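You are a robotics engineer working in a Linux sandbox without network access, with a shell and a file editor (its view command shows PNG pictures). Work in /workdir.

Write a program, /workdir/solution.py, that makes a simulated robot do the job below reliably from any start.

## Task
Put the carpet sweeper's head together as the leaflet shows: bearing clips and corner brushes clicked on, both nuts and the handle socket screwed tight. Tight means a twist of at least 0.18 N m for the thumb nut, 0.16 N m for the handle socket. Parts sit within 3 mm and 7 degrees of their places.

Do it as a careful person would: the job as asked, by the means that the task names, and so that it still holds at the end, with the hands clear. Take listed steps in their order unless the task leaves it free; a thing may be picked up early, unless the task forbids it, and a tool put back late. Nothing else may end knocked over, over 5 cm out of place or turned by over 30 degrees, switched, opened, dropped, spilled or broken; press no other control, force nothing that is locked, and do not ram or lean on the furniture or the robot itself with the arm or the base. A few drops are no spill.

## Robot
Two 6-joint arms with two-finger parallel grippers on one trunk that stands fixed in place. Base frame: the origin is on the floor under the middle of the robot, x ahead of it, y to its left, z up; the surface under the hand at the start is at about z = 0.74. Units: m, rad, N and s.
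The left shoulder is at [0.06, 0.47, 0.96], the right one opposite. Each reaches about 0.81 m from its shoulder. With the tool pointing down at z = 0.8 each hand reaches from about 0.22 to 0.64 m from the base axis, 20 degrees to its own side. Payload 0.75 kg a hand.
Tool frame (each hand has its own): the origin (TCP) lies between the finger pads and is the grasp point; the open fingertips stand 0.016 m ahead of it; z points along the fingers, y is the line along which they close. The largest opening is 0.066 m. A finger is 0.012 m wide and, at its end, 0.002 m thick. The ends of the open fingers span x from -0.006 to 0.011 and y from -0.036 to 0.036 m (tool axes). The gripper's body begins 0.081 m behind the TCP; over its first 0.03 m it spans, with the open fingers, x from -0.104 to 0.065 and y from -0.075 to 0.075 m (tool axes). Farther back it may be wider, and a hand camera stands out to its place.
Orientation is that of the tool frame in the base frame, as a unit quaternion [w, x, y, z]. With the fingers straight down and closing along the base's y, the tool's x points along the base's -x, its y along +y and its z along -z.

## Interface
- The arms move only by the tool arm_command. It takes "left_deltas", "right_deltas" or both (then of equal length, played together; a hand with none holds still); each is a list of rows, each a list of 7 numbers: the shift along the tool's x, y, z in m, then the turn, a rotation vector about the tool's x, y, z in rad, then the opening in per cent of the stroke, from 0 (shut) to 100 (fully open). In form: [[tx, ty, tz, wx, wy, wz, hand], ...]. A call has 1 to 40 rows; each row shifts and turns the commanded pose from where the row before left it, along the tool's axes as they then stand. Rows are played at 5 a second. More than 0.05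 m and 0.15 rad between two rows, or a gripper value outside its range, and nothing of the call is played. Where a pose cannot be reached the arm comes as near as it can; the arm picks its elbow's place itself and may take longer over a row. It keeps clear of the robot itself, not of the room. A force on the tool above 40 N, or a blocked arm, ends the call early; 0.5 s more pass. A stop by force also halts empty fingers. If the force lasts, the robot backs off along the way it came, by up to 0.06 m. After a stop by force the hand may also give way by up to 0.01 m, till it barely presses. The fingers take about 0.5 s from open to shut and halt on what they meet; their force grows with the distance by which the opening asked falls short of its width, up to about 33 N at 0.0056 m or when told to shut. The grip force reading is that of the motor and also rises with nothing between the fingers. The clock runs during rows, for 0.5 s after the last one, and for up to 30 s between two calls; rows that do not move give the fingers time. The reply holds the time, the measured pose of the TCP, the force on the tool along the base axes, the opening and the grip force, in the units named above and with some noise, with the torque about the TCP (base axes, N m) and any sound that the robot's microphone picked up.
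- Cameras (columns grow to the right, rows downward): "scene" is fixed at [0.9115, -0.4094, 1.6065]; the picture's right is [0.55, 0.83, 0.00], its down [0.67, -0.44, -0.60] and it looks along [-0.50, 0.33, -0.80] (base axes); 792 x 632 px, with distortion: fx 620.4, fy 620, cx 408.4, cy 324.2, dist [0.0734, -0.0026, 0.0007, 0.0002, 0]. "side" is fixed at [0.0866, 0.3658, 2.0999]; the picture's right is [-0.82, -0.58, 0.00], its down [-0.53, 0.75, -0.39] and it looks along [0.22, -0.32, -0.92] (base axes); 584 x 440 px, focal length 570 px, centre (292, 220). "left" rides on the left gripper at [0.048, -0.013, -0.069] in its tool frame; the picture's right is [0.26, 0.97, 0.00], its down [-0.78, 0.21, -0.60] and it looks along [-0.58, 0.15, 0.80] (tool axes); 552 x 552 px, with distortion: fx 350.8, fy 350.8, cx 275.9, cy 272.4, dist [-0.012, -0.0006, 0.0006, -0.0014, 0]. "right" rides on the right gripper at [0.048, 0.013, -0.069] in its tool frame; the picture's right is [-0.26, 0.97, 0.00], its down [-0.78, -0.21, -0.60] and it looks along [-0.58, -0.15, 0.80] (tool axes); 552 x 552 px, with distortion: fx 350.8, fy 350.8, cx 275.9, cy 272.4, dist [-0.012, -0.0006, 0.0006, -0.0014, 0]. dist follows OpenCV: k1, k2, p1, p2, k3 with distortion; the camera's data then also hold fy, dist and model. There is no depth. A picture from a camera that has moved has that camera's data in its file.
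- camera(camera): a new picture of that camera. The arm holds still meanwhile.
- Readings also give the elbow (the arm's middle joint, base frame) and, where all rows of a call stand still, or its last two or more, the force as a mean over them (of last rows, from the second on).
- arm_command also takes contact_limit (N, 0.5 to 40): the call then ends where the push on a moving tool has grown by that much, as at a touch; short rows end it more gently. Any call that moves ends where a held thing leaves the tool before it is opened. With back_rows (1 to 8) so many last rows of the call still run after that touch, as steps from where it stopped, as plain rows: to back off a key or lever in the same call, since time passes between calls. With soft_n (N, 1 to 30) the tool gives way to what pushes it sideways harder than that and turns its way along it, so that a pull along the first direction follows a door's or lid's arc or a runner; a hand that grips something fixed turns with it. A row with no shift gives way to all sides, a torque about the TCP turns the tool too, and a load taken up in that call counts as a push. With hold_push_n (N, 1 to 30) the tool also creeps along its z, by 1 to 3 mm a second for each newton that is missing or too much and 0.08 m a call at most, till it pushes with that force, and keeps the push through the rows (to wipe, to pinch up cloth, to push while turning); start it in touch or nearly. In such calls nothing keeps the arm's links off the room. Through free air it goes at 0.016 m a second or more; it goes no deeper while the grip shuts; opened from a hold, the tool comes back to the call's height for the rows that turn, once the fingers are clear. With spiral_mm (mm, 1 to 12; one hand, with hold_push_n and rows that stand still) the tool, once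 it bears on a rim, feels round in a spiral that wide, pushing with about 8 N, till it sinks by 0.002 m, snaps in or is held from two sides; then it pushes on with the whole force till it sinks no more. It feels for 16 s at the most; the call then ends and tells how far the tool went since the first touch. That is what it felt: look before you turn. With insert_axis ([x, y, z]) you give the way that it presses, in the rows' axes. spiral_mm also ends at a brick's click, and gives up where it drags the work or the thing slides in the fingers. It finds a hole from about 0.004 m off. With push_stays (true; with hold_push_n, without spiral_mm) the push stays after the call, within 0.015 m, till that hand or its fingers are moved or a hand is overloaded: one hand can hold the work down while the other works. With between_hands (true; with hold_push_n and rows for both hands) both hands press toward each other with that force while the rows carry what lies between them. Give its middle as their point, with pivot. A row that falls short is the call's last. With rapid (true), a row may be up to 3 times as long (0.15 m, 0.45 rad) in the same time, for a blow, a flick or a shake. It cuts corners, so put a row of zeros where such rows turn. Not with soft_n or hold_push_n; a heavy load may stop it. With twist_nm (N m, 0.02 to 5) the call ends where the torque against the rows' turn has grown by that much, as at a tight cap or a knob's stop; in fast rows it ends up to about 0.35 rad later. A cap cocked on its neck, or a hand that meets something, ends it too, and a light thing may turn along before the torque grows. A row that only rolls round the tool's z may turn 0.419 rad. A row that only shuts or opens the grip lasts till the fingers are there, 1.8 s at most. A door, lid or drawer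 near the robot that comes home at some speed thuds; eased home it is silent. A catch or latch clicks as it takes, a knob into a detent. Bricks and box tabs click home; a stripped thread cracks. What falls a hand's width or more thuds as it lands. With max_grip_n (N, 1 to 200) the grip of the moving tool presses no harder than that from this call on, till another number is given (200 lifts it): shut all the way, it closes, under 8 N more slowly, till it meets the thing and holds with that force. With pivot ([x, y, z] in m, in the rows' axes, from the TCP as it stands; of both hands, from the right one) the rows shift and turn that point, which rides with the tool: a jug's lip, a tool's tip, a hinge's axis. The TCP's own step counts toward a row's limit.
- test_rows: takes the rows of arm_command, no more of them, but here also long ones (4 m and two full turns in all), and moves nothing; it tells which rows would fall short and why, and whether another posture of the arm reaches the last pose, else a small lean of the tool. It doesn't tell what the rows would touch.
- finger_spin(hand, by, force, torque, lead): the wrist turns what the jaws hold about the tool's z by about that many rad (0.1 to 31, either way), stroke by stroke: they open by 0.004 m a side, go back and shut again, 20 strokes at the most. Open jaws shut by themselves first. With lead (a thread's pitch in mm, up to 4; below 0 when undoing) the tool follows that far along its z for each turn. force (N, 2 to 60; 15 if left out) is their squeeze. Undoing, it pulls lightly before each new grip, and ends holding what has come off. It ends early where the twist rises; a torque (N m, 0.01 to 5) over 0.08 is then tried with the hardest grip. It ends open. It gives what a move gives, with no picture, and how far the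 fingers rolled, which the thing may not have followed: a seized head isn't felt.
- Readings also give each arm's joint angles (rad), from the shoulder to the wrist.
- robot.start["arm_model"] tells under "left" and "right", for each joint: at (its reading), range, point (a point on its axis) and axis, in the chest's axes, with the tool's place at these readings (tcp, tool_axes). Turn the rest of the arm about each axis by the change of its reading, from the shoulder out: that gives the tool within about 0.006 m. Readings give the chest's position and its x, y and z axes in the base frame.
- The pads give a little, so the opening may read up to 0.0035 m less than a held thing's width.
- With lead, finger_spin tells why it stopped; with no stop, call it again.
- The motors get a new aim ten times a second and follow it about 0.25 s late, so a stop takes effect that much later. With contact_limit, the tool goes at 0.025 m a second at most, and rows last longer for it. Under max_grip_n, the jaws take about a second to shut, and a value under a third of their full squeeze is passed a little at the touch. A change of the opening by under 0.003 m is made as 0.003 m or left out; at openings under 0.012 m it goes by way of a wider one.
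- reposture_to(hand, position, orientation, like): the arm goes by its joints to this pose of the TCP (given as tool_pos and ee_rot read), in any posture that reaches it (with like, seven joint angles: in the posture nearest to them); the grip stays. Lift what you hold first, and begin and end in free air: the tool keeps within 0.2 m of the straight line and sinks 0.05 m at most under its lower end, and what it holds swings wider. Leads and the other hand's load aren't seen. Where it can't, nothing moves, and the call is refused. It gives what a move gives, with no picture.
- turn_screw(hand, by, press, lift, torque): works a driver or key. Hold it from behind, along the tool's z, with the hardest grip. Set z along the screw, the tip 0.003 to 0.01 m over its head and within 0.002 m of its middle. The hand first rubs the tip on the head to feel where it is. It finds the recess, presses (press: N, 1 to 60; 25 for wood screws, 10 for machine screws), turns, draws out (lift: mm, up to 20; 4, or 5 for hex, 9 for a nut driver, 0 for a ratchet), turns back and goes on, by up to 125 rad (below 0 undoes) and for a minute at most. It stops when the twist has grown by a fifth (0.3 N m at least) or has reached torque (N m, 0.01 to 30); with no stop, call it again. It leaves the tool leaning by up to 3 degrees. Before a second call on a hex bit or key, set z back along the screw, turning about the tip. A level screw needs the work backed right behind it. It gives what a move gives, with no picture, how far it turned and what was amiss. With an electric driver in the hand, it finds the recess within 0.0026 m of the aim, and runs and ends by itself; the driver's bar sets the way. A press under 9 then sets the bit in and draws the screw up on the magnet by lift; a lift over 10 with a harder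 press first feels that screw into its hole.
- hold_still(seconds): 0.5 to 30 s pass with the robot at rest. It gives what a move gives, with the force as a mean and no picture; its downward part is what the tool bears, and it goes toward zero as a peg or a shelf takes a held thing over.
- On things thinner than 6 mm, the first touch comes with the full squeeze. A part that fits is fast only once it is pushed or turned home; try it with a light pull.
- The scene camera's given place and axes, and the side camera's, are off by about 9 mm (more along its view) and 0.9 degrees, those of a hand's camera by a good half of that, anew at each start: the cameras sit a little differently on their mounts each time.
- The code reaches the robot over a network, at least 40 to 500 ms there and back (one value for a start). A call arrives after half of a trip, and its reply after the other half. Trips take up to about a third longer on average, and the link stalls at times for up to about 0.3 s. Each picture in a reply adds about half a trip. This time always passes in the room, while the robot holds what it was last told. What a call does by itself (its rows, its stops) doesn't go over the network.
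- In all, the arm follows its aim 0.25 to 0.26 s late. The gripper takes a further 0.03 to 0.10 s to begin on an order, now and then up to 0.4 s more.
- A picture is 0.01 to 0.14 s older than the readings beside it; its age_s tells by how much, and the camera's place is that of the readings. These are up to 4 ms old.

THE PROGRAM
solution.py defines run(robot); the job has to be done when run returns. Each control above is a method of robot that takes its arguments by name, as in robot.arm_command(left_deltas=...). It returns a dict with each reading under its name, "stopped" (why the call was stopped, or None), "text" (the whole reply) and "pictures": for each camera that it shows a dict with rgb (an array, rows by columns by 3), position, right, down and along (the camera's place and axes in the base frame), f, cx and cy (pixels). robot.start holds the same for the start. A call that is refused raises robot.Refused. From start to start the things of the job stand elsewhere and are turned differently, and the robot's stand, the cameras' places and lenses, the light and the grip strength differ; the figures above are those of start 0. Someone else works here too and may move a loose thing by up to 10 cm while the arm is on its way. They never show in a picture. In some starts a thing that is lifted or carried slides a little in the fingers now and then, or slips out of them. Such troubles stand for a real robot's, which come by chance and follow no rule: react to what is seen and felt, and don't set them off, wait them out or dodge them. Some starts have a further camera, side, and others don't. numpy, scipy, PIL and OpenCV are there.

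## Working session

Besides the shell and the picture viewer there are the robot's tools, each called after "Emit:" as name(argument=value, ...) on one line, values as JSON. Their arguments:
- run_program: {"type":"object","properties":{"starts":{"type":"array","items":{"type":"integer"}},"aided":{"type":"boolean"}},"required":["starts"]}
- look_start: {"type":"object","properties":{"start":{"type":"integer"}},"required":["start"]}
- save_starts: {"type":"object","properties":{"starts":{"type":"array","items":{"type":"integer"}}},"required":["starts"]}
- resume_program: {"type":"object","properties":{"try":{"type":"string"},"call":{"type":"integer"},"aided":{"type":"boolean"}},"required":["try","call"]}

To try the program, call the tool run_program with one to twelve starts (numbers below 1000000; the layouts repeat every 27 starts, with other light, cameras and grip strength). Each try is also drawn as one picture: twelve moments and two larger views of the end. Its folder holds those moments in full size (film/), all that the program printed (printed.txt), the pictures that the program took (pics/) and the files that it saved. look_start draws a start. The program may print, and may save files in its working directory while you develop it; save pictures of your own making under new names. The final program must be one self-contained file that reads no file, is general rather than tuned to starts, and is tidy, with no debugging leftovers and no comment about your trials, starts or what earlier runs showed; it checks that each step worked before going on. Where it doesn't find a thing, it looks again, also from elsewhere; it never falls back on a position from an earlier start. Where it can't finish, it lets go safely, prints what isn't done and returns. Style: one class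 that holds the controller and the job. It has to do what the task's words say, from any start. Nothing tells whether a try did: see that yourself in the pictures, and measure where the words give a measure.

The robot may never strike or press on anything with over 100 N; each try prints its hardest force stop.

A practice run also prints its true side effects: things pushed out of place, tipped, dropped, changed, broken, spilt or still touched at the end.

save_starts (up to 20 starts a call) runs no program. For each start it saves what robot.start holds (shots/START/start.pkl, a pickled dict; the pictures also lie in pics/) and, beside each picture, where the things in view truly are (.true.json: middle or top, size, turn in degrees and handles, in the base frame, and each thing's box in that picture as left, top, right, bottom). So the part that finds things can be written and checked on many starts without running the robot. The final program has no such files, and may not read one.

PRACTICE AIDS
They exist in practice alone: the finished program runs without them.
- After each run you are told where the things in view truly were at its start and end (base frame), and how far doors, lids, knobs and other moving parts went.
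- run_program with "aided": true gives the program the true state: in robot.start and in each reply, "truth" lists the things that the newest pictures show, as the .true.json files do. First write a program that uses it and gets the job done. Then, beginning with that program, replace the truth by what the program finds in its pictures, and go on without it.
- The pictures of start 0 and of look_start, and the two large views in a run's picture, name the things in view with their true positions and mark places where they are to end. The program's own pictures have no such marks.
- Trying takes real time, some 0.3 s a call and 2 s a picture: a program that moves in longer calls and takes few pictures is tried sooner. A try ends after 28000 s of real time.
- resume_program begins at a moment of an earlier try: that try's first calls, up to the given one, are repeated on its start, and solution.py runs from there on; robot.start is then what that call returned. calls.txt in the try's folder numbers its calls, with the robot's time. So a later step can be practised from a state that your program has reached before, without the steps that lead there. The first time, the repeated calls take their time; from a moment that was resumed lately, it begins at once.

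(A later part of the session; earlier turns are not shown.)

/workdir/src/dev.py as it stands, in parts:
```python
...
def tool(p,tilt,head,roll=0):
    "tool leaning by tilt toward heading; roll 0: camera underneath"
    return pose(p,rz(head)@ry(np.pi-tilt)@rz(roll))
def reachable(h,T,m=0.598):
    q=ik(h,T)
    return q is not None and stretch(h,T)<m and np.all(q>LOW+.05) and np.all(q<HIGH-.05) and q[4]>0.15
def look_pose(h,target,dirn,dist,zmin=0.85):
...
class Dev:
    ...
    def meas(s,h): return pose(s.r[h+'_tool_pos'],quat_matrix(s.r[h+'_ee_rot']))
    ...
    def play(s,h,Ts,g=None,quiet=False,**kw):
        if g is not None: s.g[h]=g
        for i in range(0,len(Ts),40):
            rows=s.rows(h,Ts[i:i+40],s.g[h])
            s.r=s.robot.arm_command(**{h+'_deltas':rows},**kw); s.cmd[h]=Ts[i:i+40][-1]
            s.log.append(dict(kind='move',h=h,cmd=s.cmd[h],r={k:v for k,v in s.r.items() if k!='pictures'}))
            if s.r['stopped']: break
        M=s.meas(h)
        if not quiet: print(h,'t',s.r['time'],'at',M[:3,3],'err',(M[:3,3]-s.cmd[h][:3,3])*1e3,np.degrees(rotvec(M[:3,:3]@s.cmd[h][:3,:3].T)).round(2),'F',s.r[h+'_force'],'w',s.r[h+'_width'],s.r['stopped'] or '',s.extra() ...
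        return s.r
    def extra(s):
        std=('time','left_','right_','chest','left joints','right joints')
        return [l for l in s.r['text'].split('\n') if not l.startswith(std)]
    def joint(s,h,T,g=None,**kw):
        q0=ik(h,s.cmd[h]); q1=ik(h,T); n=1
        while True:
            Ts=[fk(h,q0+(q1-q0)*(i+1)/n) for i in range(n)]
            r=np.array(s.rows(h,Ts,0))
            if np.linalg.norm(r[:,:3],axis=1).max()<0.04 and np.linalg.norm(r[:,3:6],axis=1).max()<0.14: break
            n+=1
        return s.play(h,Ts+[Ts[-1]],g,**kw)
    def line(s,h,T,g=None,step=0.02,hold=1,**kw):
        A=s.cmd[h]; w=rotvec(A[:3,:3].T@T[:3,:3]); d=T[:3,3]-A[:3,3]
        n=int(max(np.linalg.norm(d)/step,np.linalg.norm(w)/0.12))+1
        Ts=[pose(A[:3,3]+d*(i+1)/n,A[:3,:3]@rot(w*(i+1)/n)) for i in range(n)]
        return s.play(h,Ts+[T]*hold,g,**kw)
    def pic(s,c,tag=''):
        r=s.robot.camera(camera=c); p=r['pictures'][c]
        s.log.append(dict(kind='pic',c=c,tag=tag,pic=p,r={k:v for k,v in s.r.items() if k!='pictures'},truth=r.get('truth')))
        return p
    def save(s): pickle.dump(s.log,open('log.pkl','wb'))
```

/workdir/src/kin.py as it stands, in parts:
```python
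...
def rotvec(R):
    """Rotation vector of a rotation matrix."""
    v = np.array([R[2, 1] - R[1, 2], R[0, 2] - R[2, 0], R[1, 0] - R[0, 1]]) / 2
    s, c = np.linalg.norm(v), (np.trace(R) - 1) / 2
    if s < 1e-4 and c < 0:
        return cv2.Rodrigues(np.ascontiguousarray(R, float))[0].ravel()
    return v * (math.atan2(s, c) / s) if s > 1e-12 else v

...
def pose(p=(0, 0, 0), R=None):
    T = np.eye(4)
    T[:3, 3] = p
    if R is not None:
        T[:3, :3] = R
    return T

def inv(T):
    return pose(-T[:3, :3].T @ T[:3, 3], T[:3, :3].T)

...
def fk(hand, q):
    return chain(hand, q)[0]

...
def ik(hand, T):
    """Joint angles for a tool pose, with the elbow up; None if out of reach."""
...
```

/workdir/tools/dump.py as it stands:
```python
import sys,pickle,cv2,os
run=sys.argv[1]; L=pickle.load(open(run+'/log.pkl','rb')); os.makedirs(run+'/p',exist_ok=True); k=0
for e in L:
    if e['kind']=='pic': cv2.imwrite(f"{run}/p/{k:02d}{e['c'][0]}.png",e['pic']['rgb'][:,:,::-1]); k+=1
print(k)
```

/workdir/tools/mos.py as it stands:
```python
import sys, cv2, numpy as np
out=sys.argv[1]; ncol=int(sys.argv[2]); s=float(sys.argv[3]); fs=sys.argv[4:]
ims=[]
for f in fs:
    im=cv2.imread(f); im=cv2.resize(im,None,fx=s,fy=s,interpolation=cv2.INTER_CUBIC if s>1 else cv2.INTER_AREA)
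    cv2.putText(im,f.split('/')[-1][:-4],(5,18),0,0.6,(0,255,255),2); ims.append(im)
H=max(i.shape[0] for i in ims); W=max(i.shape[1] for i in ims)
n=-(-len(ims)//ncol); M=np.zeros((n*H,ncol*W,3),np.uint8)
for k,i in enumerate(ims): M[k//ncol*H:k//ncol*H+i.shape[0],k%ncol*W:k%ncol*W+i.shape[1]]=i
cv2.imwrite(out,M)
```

View /workdir/v/a.png

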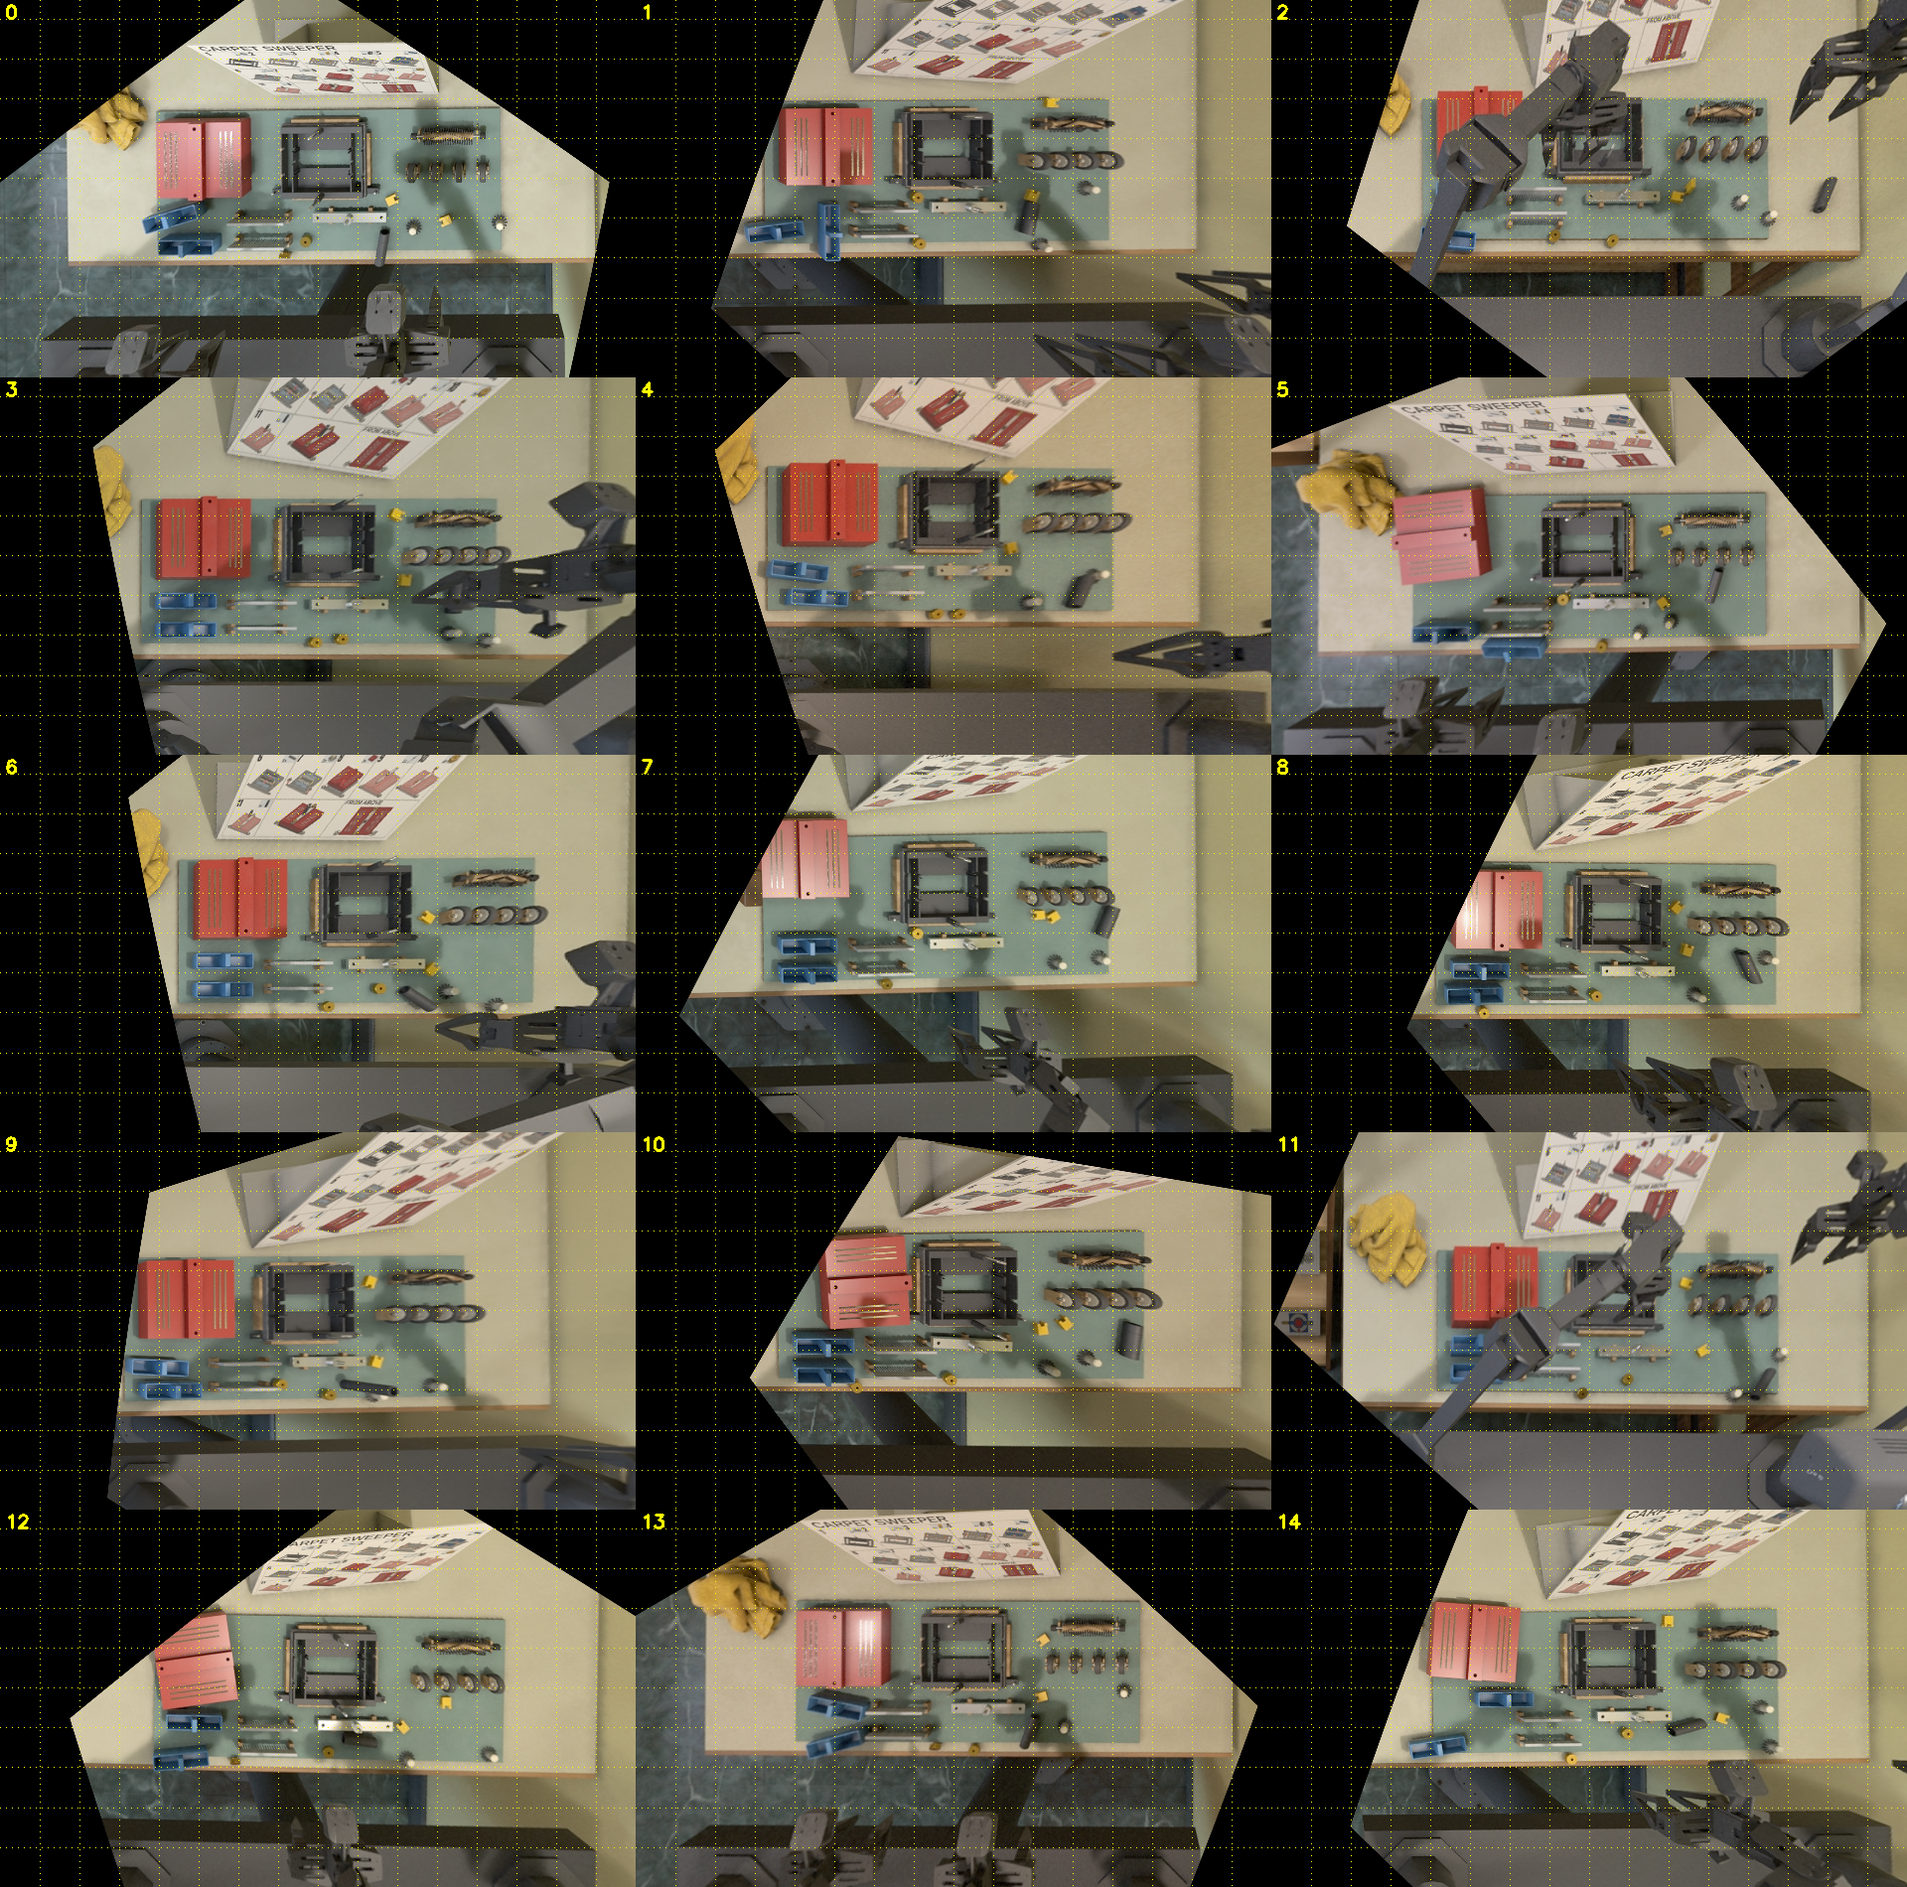

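```bash
cd /workdir; cat > solution.py <<'E'
import sys; sys.path.insert(0,'/workdir/src')
from dev import *
OFF={'left':np.array([-0.001,-0.007,0.0098,-0.001,-0.0169,0.0587]),'right':np.array([0.022,0.0026,-0.0027,-0.053,-0.0039,-0.0254])}
def C(h,T): return fk(h,ik(h,T)-OFF[h])
def where(robot):
    t=robot.camera(camera='scene')['truth']; t=t['things'] if isinstance(t,dict) else t
    print([(a['name'],a['centre'],a['yaw']) for a in t if a['name'] in('brush roller','brush comb')])
def both(d,shift,n,**kw):
    rows={}
    for h in d.cmd:
        Ts=[pose(np.array(shift)*min(i+1,n)/n)@d.cmd[h] for i in range(n+2)]
        rows[h+'_deltas']=d.rows(h,Ts,0); d.cmd[h]=Ts[-1]
    d.r=d.robot.arm_command(**rows,**kw)
    for h in d.cmd: print(h,d.meas(h)[:3,3],(d.meas(h)[:3,3]-d.cmd[h][:3,3])*1e3,d.r[h+'_force'],d.r['stopped'],d.extra())
def run(robot):
    d=Dev(robot); where(robot)
    spot={'right':[0.33,-0.19,0.748+.016],'left':[0.50,0.18,0.748+.016]}
    for h in spot: d.joint(h,C(h,tool(np.add(spot[h],[0,0,.06]),0,0.6 if h=='right' else -0.6)),0)
    both(d,[0,0,-.06],6); both(d,[0,0,-.03],6)
    both(d,[-.03,0,0],6); where(robot)
    both(d,[0,0,-.02],6);both(d,[0,-.03,0],6); where(robot)
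    both(d,[0,0,.15],8); where(robot)
    d.save()
E
```

```text
(no output)
```

Emit:
run_program(starts=[3], aided=true)

```text
start 3: the program ran to its end; ended at 18 s after 12 calls; force stops 2, the hardest at 54 N; side effects: none; picture: runs/008_start3/film.png
truly, at the start (base frame, m): brush roller middle [0.57, -0.285, 0.773], turned 0.0 degrees; sweeper wheel middle [0.48, -0.195, 0.773], turned 0.0 degrees; sweeper wheel middle [0.48, -0.253, 0.773], turned 0.0 degrees; fluff pan middle [0.372, 0.365, 0.771], turned -90.0 degrees; brush comb middle [0.365, 0.185, 0.771], turned -90.0 degrees; sweeper wheel middle [0.48, -0.311, 0.773], turned 0.0 degrees; sweeper wheel middle [0.48, -0.369, 0.773], turned 0.0 degrees; fluff pan middle [0.302, 0.365, 0.771], turned -90.0 degrees; brush comb middle [0.305, 0.185, 0.771], turned -90.0 degrees; sweeper hood middle [0.52, 0.325, 0.772], turned -90.0 degrees; handle yoke middle [0.365, -0.035, 0.775], turned 0.0 degrees; bearing clip middle [0.426, -0.182, 0.752], turned 175.0 degrees; corner brush middle [0.295, -0.294, 0.759], turned 25.0 degrees; thumb nut middle [0.272, 0.041, 0.755], turned -177.0 degrees; bearing clip middle [0.587, -0.16, 0.752], turned 63.0 degrees; corner brush middle [0.277, -0.386, 0.759], turned 114.0 degrees
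truly, at the end (base frame, m): brush roller middle [0.57, -0.285, 0.773], turned 0.0 degrees; sweeper wheel middle [0.48, -0.195, 0.773], turned 0.0 degrees; sweeper wheel middle [0.48, -0.253, 0.773], turned 0.0 degrees; fluff pan middle [0.372, 0.365, 0.771], turned -90.0 degrees; brush comb middle [0.365, 0.185, 0.771], turned -90.0 degrees; sweeper wheel middle [0.48, -0.311, 0.773], turned 0.0 degrees; sweeper wheel middle [0.48, -0.369, 0.773], turned 0.0 degrees; fluff pan middle [0.302, 0.365, 0.771], turned -90.0 degrees; brush comb middle [0.305, 0.185, 0.771], turned -90.0 degrees; sweeper hood middle [0.52, 0.325, 0.772], turned -90.0 degrees; handle yoke middle [0.365, -0.035, 0.775], turned 0.0 degrees; bearing clip middle [0.426, -0.182, 0.752], turned 175.0 degrees; corner brush middle [0.295, -0.294, 0.759], turned 25.0 degrees; thumb nut middle [0.272, 0.041, 0.755], turned -177.0 degrees; bearing clip middle [0.587, -0.16, 0.752], turned 63.0 degrees; corner brush middle [0.277, -0.386, 0.759], turned 114.0 degrees
the commanded pose is now the measured one']
right [ 0.333  -0.1872  0.765 ] [ 3.5428  4.0447 30.44  ] [-1.8, -0.3, 2.4] stopped in row 6 (right hand): the force on the tool passed its limit at 54 N (the readings are from after the stop); the commanded pose is now the measured one ['stops so far: 1, the hardest at 54 N', 'stopped in row 6 (right hand): the force on the tool passed its limit at 54 N (the readings are from after the stop); the commanded pose is now the measured one']
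left [0.4786 0.1805 0.7642] [ 9.2668 -0.7924 31.151 ] [12.4, -5.2, 2.6] None ['stops so far: 1, the hardest at 54 N']
right [ 0.3101 -0.1866  0.7651] [10.6428  4.6447 30.54  ] [9.4, 6.3, 3.5] None ['stops so far: 1, the hardest at 54 N']
[('brush roller', [0.57, -0.285, 0.773], 0.0), ('brush comb', [0.365, 0.185, 0.771], -90.0), ('brush comb', [0.305, 0.185, 0.771], -90.0)]
left [0.4792 0.1795 0.7639] [ 9.8668 -1.7924 50.851 ] [-1.3, -0.6, 3.3] stopped in row 7 (right hand): the force on the tool passed its limit at 50 N (the readings are from after the stop); the commanded pose is now the measured one ['stops so far: 2, the hardest at 54 N', 'stopped in row 7 (right hand): the force on the tool passed its limit at 50 N (the readings are from after the stop); the commanded pose is now the measured one']
right [ 0.3102 -0.1867  0.765 ] [10.7428  4.5447 50.44  ] [-3.7, -2.1, 8.1] stopped in row 7 (right hand): the force on the tool passed its limit at 50 N (the readings are from after the stop); the commanded pose is now the measured one ['stops so far: 2, the hardest at 54 N', 'stopped in row 7 (right hand): the force on the tool passed its limit at 50 N (the readings are from after the stop); the commanded pose is now the measured one']
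left [0.4817 0.1506 0.7702] [12.3668 -0.6924 57.151 ] [-9.9, 8.0, 1.8] None ['stops so far: 2, the hardest at 54 N']
right [ 0.3116 -0.2106  0.7653] [12.1428 10.6447 50.74  ] [5.5, 9.0, 2.2] None ['stops so far: 2, the hardest at 54 N']
[('brush roller', [0.57, -0.285, 0.773], 0.0), ('brush comb', [0.365, 0.185, 0.771], -90.0), ('brush comb', [0.305, 0.185, 0.771], -90.0)]
left [0.4726 0.1565 0.8961] [ 3.2668  5.2076 33.051 ] [1.6, -0.7, -5.9] None ['stops so far: 2, the hardest at 54 N']
right [ 0.3024 -0.2236  0.903 ] [ 2.9428 -2.3553 38.44  ] [-0.7, -0.5, -6.3] None ['stops so far: 2, the hardest at 54 N']
[('brush roller', [0.57, -0.285, 0.773], 0.0), ('brush comb', [0.365, 0.185, 0.771], -90.0), ('brush comb', [0.305, 0.185, 0.771], -90.0)]
```

```bash
cd /workdir; python3 - <<'E'
import re
s=open('src/dev.py').read()
s=s.replace("            if s.r['stopped']: break\n","            if 'now the measured' in s.r['text']:\n                for k in s.cmd: s.cmd[k]=s.meas(k)\n            if s.r['stopped']: break\n")
open('src/dev.py','w').write(s)
E
cat > solution.py <<'E'
import sys; sys.path.insert(0,'/workdir/src')
from dev import *
OFF={'left':np.array([-0.001,-0.007,0.0098,-0.001,-0.0169,0.0587]),'right':np.array([0.022,0.0026,-0.0027,-0.053,-0.0039,-0.0254])}
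def C(h,T): return fk(h,ik(h,T)-OFF[h])
def where(robot):
    t=robot.camera(camera='scene')['truth']; t=t['things'] if isinstance(t,dict) else t
    t=[a for a in t if a['name'] in('brush roller','brush comb')]
    print([(a['name'],a['centre'],a['yaw']) for a in t])
    return np.array([a for a in t if a['name']=='brush roller'][0]['centre'])+[-.06,.31,-.025]
def both(d,shift,n,**kw):
    rows={}
    for h in d.cmd:
        Ts=[pose(np.array(shift)*min(i+1,n)/n)@d.cmd[h] for i in range(n+2)]
        rows[h+'_deltas']=d.rows(h,Ts,0); d.cmd[h]=Ts[-1]
    d.r=d.robot.arm_command(**rows,**kw)
    for h in d.cmd: print(h,d.r['time'],d.meas(h)[:3,3],(d.meas(h)[:3,3]-d.cmd[h][:3,3])*1e3,d.r[h+'_force'],d.r['stopped'],d.extra())
    if 'now the measured' in d.r['text']:
        for k in d.cmd: d.cmd[k]=d.meas(k)
def run(robot):
    d=Dev(robot); where(robot)
    spot={'right':[0.33,-0.19,0.748+.016],'left':[0.50,0.18,0.748+.016]}
    for h in spot: d.joint(h,C(h,tool(np.add(spot[h],[0,0,.06]),0,0.6 if h=='right' else -0.6)),0)
    both(d,[0,0,-.062],6)
    both(d,[-.03,0,0],12,hold_push_n=12); where(robot)
    both(d,[0,-.03,0],12,hold_push_n=20); where(robot)
    both(d,[0,0,.15],8); F=where(robot)
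    h='right'
    d.joint('left',look_pose('left',F+[-.08,0,0.03],[.2,-1,-.5],0.26,.84),100)
    G=lambda dx,dy,dz: C(h,tool(F+[-0.08+dx,dy,0.056+dz],0.3,0.9))
    d.joint(h,G(0,0,.08),60); d.line(h,G(0,0,-.004),hold=2); d.pic('left'); d.play(h,[d.cmd[h]]*3,0); d.pic('left')
    d.line(h,G(-.04,0,-.008),step=.008,hold=2); where(robot); d.pic('left')
    d.line(h,G(-.04,-.10,-.008),step=.008,hold=2); where(robot); d.pic('left')
    d.line(h,G(-.04,-.16,-.008),step=.008,hold=2); where(robot); d.pic('left')
    d.line(h,G(0,0,-.008),step=.008,hold=2); where(robot); d.pic('left')
    d.play(h,[d.cmd[h]]*3,60);d.line(h,G(0,0,.08))
    d.save()
E
```

```text
(no output)
```

Emit:
run_program(starts=[3], aided=true)

```text
start 3: the program ran to its end; ended at 41 s after 30 calls; force stops 1, the hardest at 45 N; side effects: none; picture: runs/009_start3/film.png
truly, at the start (base frame, m): brush roller middle [0.57, -0.285, 0.773], turned 0.0 degrees; sweeper wheel middle [0.48, -0.195, 0.773], turned 0.0 degrees; sweeper wheel middle [0.48, -0.253, 0.773], turned 0.0 degrees; fluff pan middle [0.372, 0.365, 0.771], turned -90.0 degrees; brush comb middle [0.365, 0.185, 0.771], turned -90.0 degrees; sweeper wheel middle [0.48, -0.311, 0.773], turned 0.0 degrees; sweeper wheel middle [0.48, -0.369, 0.773], turned 0.0 degrees; fluff pan middle [0.302, 0.365, 0.771], turned -90.0 degrees; brush comb middle [0.305, 0.185, 0.771], turned -90.0 degrees; sweeper hood middle [0.52, 0.325, 0.772], turned -90.0 degrees; handle yoke middle [0.365, -0.035, 0.775], turned 0.0 degrees; bearing clip middle [0.426, -0.182, 0.752], turned 175.0 degrees; corner brush middle [0.295, -0.294, 0.759], turned 25.0 degrees; thumb nut middle [0.272, 0.041, 0.755], turned -177.0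 degrees; bearing clip middle [0.587, -0.16, 0.752], turned 63.0 degrees; corner brush middle [0.277, -0.386, 0.759], turned 114.0 degrees
truly, at the end (base frame, m): brush roller middle [0.5, -0.425, 0.773], turned -4.0 degrees; sweeper wheel middle [0.417, -0.329, 0.773], turned -5.0 degrees; sweeper wheel middle [0.412, -0.387, 0.773], turned -5.0 degrees; fluff pan middle [0.355, 0.238, 0.771], turned -95.0 degrees; brush comb middle [0.333, 0.059, 0.771], turned -95.0 degrees; sweeper wheel middle [0.408, -0.445, 0.773], turned -4.0 degrees; sweeper wheel middle [0.403, -0.502, 0.773], turned -4.0 degrees; fluff pan middle [0.285, 0.244, 0.771], turned -95.0 degrees; brush comb middle [0.273, 0.064, 0.771], turned -95.0 degrees; sweeper hood middle [0.499, 0.186, 0.772], turned -95.0 degrees; handle yoke middle [0.316, -0.16, 0.775], turned -5.0 degrees; bearing clip middle [0.365, -0.312, 0.752], turned 170.0 degrees; corner brush middle [0.225, -0.413, 0.759], turned 21.0 degrees; thumb nut middle [0.229, -0.077, 0.755], turned 179.0 degrees; bearing clip middle [0.527, -0.303, 0.752], turned 59.0 degrees; corner brush middle [0.2, -0.503, 0.759], turned 109.0 degrees
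1552 0.8681] [ -3.4332   3.9076 -42.949 ] [0.4, 0.0, -4.6] None []
right 16.3 [ 0.2956 -0.2243  0.8821] [ -3.8572  -3.0553 -30.46  ] [-1.2, -0.3, -5.8] None []
[('brush roller', [0.57, -0.285, 0.773], 0.0), ('brush comb', [0.365, 0.185, 0.771], -90.0), ('brush comb', [0.305, 0.185, 0.771], -90.0)]
left t 19.7 at [0.4122 0.1758 0.8377] err [ -3.8522  -2.2352 -33.7589] [ 0.15  1.47 -0.25] F [8.4, -3.1, -4.8] w 0.0656  []
right t 22.3 at [0.4321 0.0195 0.8635] err [ -0.4195  -2.2105 -21.0685] [-0.03  0.03 -0.64] F [-11.5, -14.2, -0.8] w 0.04  []
right t 24.2 at [0.4359 0.0236 0.7902] err [  2.4806   2.4841 -10.3729] [ 0.71 -0.49  0.11] F [-0.1, 0.9, 10.3] w 0.04  []
right t 25.7 at [0.4322 0.0266 0.7905] err [ -1.2194   5.4841 -10.0729] [ 0.65 -0.53  1.61] F [-6.3, -5.2, 7.9] w 0.0301  []
right t 28.0 at [0.4181 0.0195 0.7903] err [24.4636 -1.5667 -6.0539] [ 1.3  -3.27  1.97] F [22.9, 15.6, 7.4] w 0.0291  []
[('brush roller', [0.55, -0.292, 0.773], -1.0), ('brush comb', [0.356, 0.183, 0.771], -91.0), ('brush comb', [0.296, 0.184, 0.771], -91.0)]
right t 31.9 at [ 0.3854 -0.0525  0.7906] err [-7.8801 26.7434 -5.9092] [ 2.14 -2.49  4.28] F [6.0, 27.0, 7.2] w 0.0262  []
[('brush roller', [0.502, -0.367, 0.773], -4.0), ('brush comb', [0.33, 0.116, 0.771], -94.0), ('brush comb', [0.271, 0.12, 0.771], -94.0)]
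right t 34.7 at [ 0.3868 -0.1099  0.7908] err [-6.1662 29.3606 -5.8308] [ 2.18 -2.68  4.35] F [4.5, 27.6, 7.5] w 0.0256  []
[('brush roller', [0.5, -0.425, 0.773], -4.0), ('brush comb', [0.333, 0.059, 0.771], -95.0), ('brush comb', [0.273, 0.064, 0.771], -95.0)]
right t 36.6 at [ 0.3938 -0.1069  0.7909] err [0. 0. 0.] [0. 0. 0.] F [2.6, 1.6, 6.5] w 0.0259 stopped in row 6 (right hand): the force on the tool passed its limit at 45 N (the readings are from after the stop); the commanded pose is now the measured one ['stops so far: 1, the hardest at 45 N', 'stopped in row 6 (right hand): the force on the tool passed its limit at 45 N (the readings are from after the stop); the commanded pose is now the measured one']
[('brush roller', [0.5, -0.425, 0.773], -4.0), ('brush comb', [0.333, 0.059, 0.771], -95.0), ('brush comb', [0.273, 0.064, 0.771], -95.0)]
right t 38.0 at [ 0.3941 -0.1066  0.7911] err [0.3 0.3 0.2] [ 0.23  0.05 -0.86] F [-0.9, -1.4, -0.4] w 0.0397  ['stops so far: 1, the hardest at 45 N']
right t 40.6 at [0.4352 0.0187 0.8892] err [ 2.6805 -3.0105  4.6315] [ 0.39 -0.27 -0.86] F [-10.8, -14.1, -1.4] w 0.0397  ['stops so far: 1, the hardest at 45 N']
```

```bash
cd /workdir; head -16 runs/009_start3/printed.txt | cut -c1-400; python3 tools/dump.py runs/009_start3; python3 tools/mos.py v/a.png 3 1.1 runs/009_start3/p/*.png
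```

```text
[('brush roller', [0.57, -0.285, 0.773], 0.0), ('brush comb', [0.365, 0.185, 0.771], -90.0), ('brush comb', [0.305, 0.185, 0.771], -90.0)]
right t 2.3 at [ 0.3314 -0.1879  0.8316] err [1.9428 3.3447 7.04  ] [ 0.37 -0.79 -0.15] F [1.1, 1.1, 4.0] w 0.0  []
left t 4.5 at [0.4997 0.1778 0.8316] err [ 0.3668 -3.4924  8.551 ] [-0.68 -0.47  0.02] F [0.1, -0.3, 2.9] w 0.0  []
left 6.7 [0.5007 0.1772 0.7695] [ 1.3668 -4.0924  8.451 ] [0.5, -0.8, 3.0] None []
right 6.7 [ 0.3322 -0.1881  0.7693] [2.7428 3.1447 6.74  ] [2.3, 2.7, 3.2] None []
left 10.1 [0.4883 0.1797 0.7643] [18.9668 -1.5924  3.251 ] [15.6, -3.5, 16.9] None []
right 10.1 [ 0.3178 -0.1875  0.7651] [18.3428  3.7447  2.54  ] [12.9, 2.9, 15.8] None []
[('brush roller', [0.57, -0.285, 0.773], 0.0), ('brush comb', [0.365, 0.185, 0.771], -90.0), ('brush comb', [0.305, 0.185, 0.771], -90.0)]
left 13.6 [0.4876 0.1599 0.7644] [18.2668  8.6076  3.351 ] [-7.2, 15.1, 22.4] None []
right 13.6 [ 0.3153 -0.195   0.7654] [15.8428 26.2447  2.84  ] [8.6, 21.6, 24.7] None []
[('brush roller', [0.57, -0.285, 0.773], 0.0), ('brush comb', [0.365, 0.185, 0.771], -90.0), ('brush comb', [0.305, 0.185, 0.771], -90.0)]
left 16.3 [0.4659 0.1552 0.8681] [ -3.4332   3.9076 -42.949 ] [0.4, 0.0, -4.6] None []
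right 16.3 [ 0.2956 -0.2243  0.8821] [ -3.8572  -3.0553 -30.46  ] [-1.2, -0.3, -5.8] None []
[('brush roller', [0.57, -0.285, 0.773], 0.0), ('brush comb', [0.365, 0.185, 0.771], -90.0), ('brush comb', [0.305, 0.185, 0.771], -90.0)]
left t 19.7 at [0.4122 0.1758 0.8377] err [ -3.8522  -2.2352 -33.7589] [ 0.15  1.47 -0.25] F [8.4, -3.1, -4.8] w 0.0656  []
right t 22.3 at [0.4321 0.0195 0.8635] err [ -0.4195  -2.2105 -21.0685] [-0.03  0.03 -0.64] F [-11.5, -14.2, -0.8] w 0.04  []
6
```

View /workdir/v/a.png

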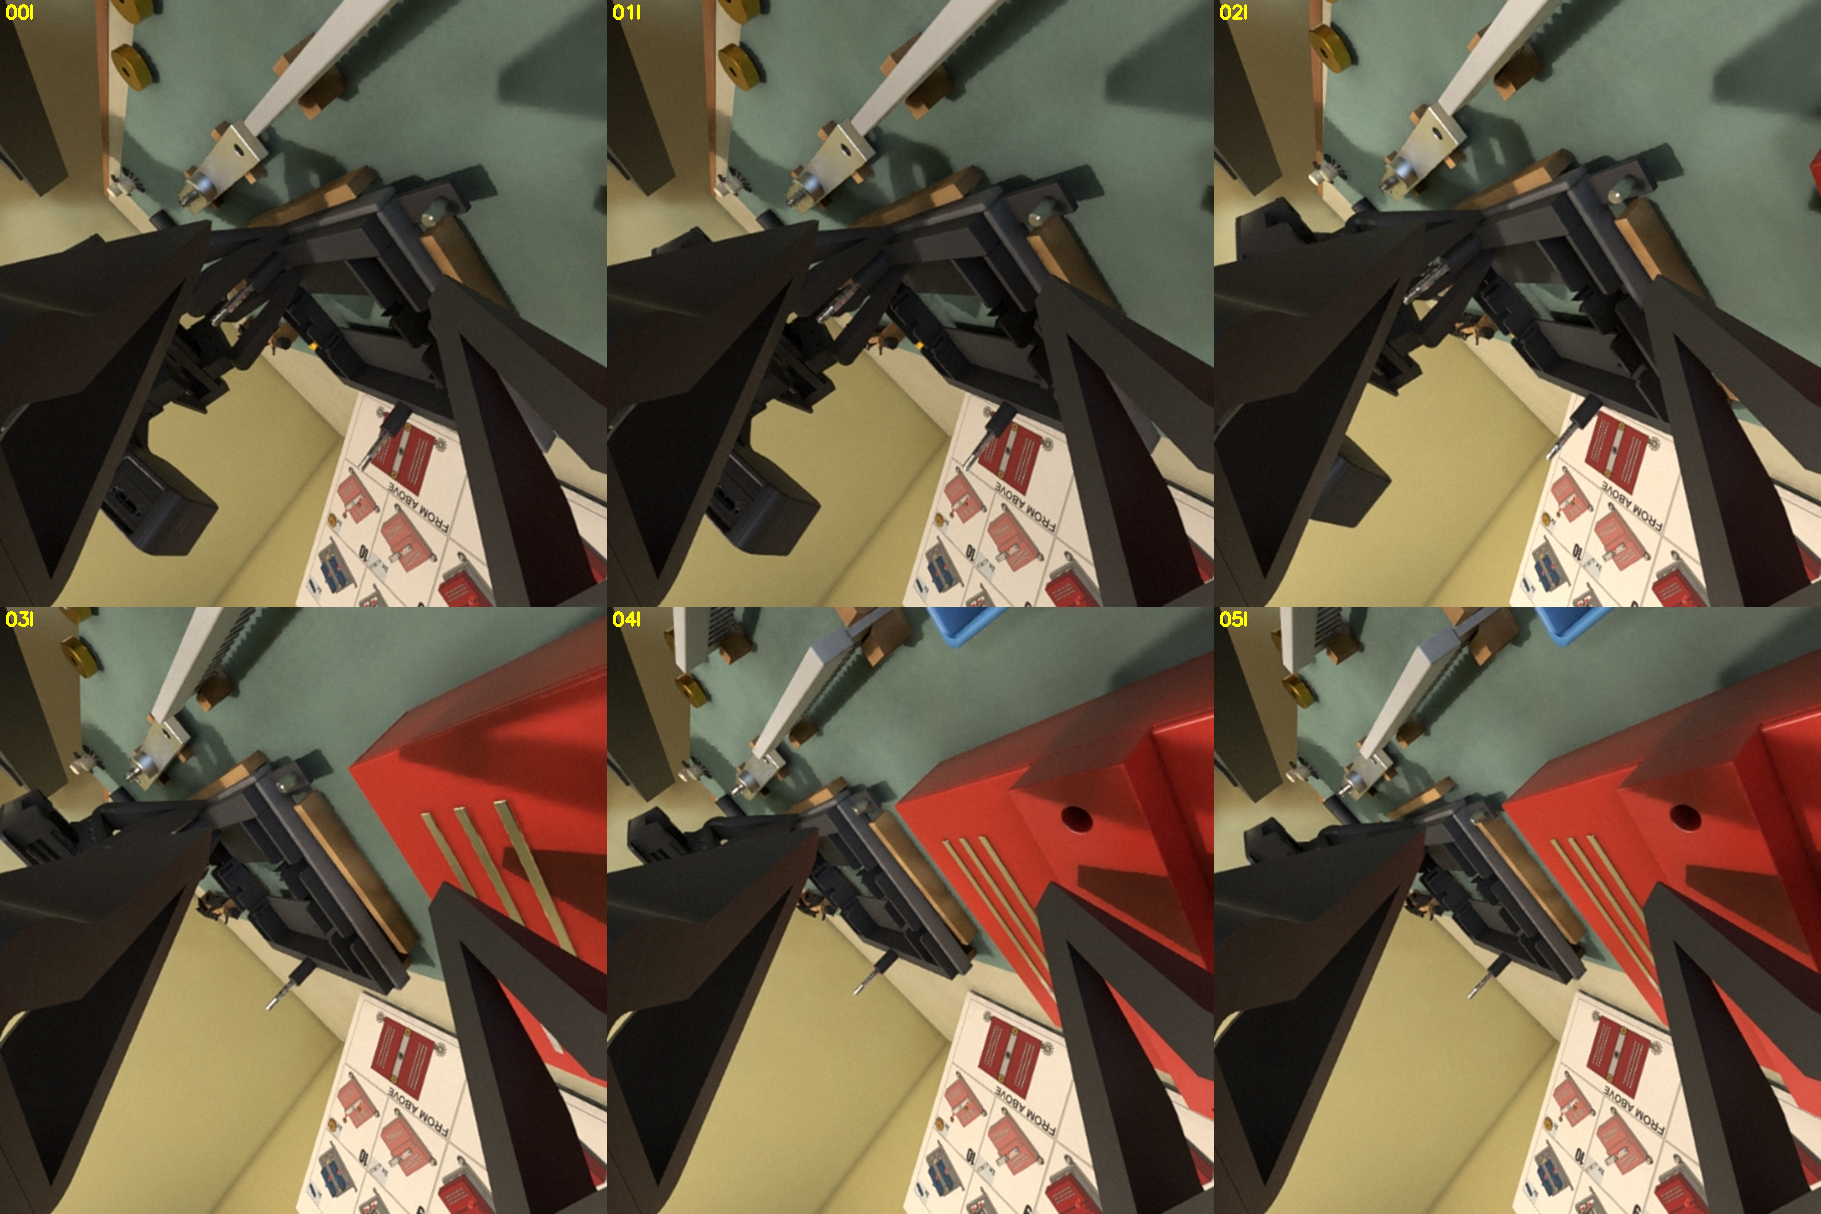

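```bash
cd /workdir
cat > solution.py <<'E'
import sys; sys.path.insert(0,'/workdir/src')
from dev import *
def run(robot):
    t0=time.time()
    d=Dev(robot); rng=np.random.default_rng(1)
    # fingers over a plain background
    for h,s in(('right',-1),('left',1)):
        d.joint(h,tool([0.42,s*0.42,0.92],0,0),quiet=True)
        for g in(100,75,50,25,0,100):
            d.play(h,[d.cmd[h]]*3,g,quiet=True); d.pic(h,'finger')
    # gripper seen by the other hand
    c=np.array([0.33,-0.10,0.93])
    d.joint('left',look_pose('left',c+[0,0,.06],[0,-1,0],0.27,.83),quiet=True)
    for roll in np.arange(-2.0,3.6,0.785):
        T=tool(c,0,roll)
        if reachable('right',T): d.joint('right',T,quiet=True); d.pic('left','gripper')
    d.joint('left',tool([0.33,0.35,0.95],0,0),quiet=True)
    # reach near the trunk
    for h,s in(('right',-1),):
        for x in(0.19,0.21,0.23,0.26):
            out=[]
            for y in(0.0,.2,.3,.36,.42,.5,.58):
              for head in (0,1.57,-1.57):
                D=inv(d.cmd[h])@tool([x,s*y,0.775],0,head)
                r=robot.test_rows(**{h+'_deltas':[[float(v) for v in[*D[:3,3],*rotvec(D[:3,:3]),50]]]})
                print(x,y,head,r['text'][:170].replace('\n',' | '))
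    print(r.keys(),r['text'])
    # friction
    for P,head in(([0.44,-0.2,0.88],0),([0.5,-0.1,0.88],0),([0.28,-0.4,0.88],0)):
        h='right'; d.joint(h,tool(P,0.1,head),quiet=True); q0=ik(h,d.cmd[h]); q=q0.copy()
        for i in range(36):
            q=q0+(q-q0)*.85+rng.normal(size=6)*[.006,.012,.01,.01,.01,.01]*(1 if i%6 else 2)
            n=2 if i%2 else 1
            try: d.play(h,[fk(h,q)]*n,quiet=True)
            except robot.Refused as e: print(e); q=ik(h,d.cmd[h])
            if i%9==0: d.play(h,[fk(h,q)]*4,quiet=True)
    d.save(); print('real',time.time()-t0,t0)
E
```

```text
(no output)
```

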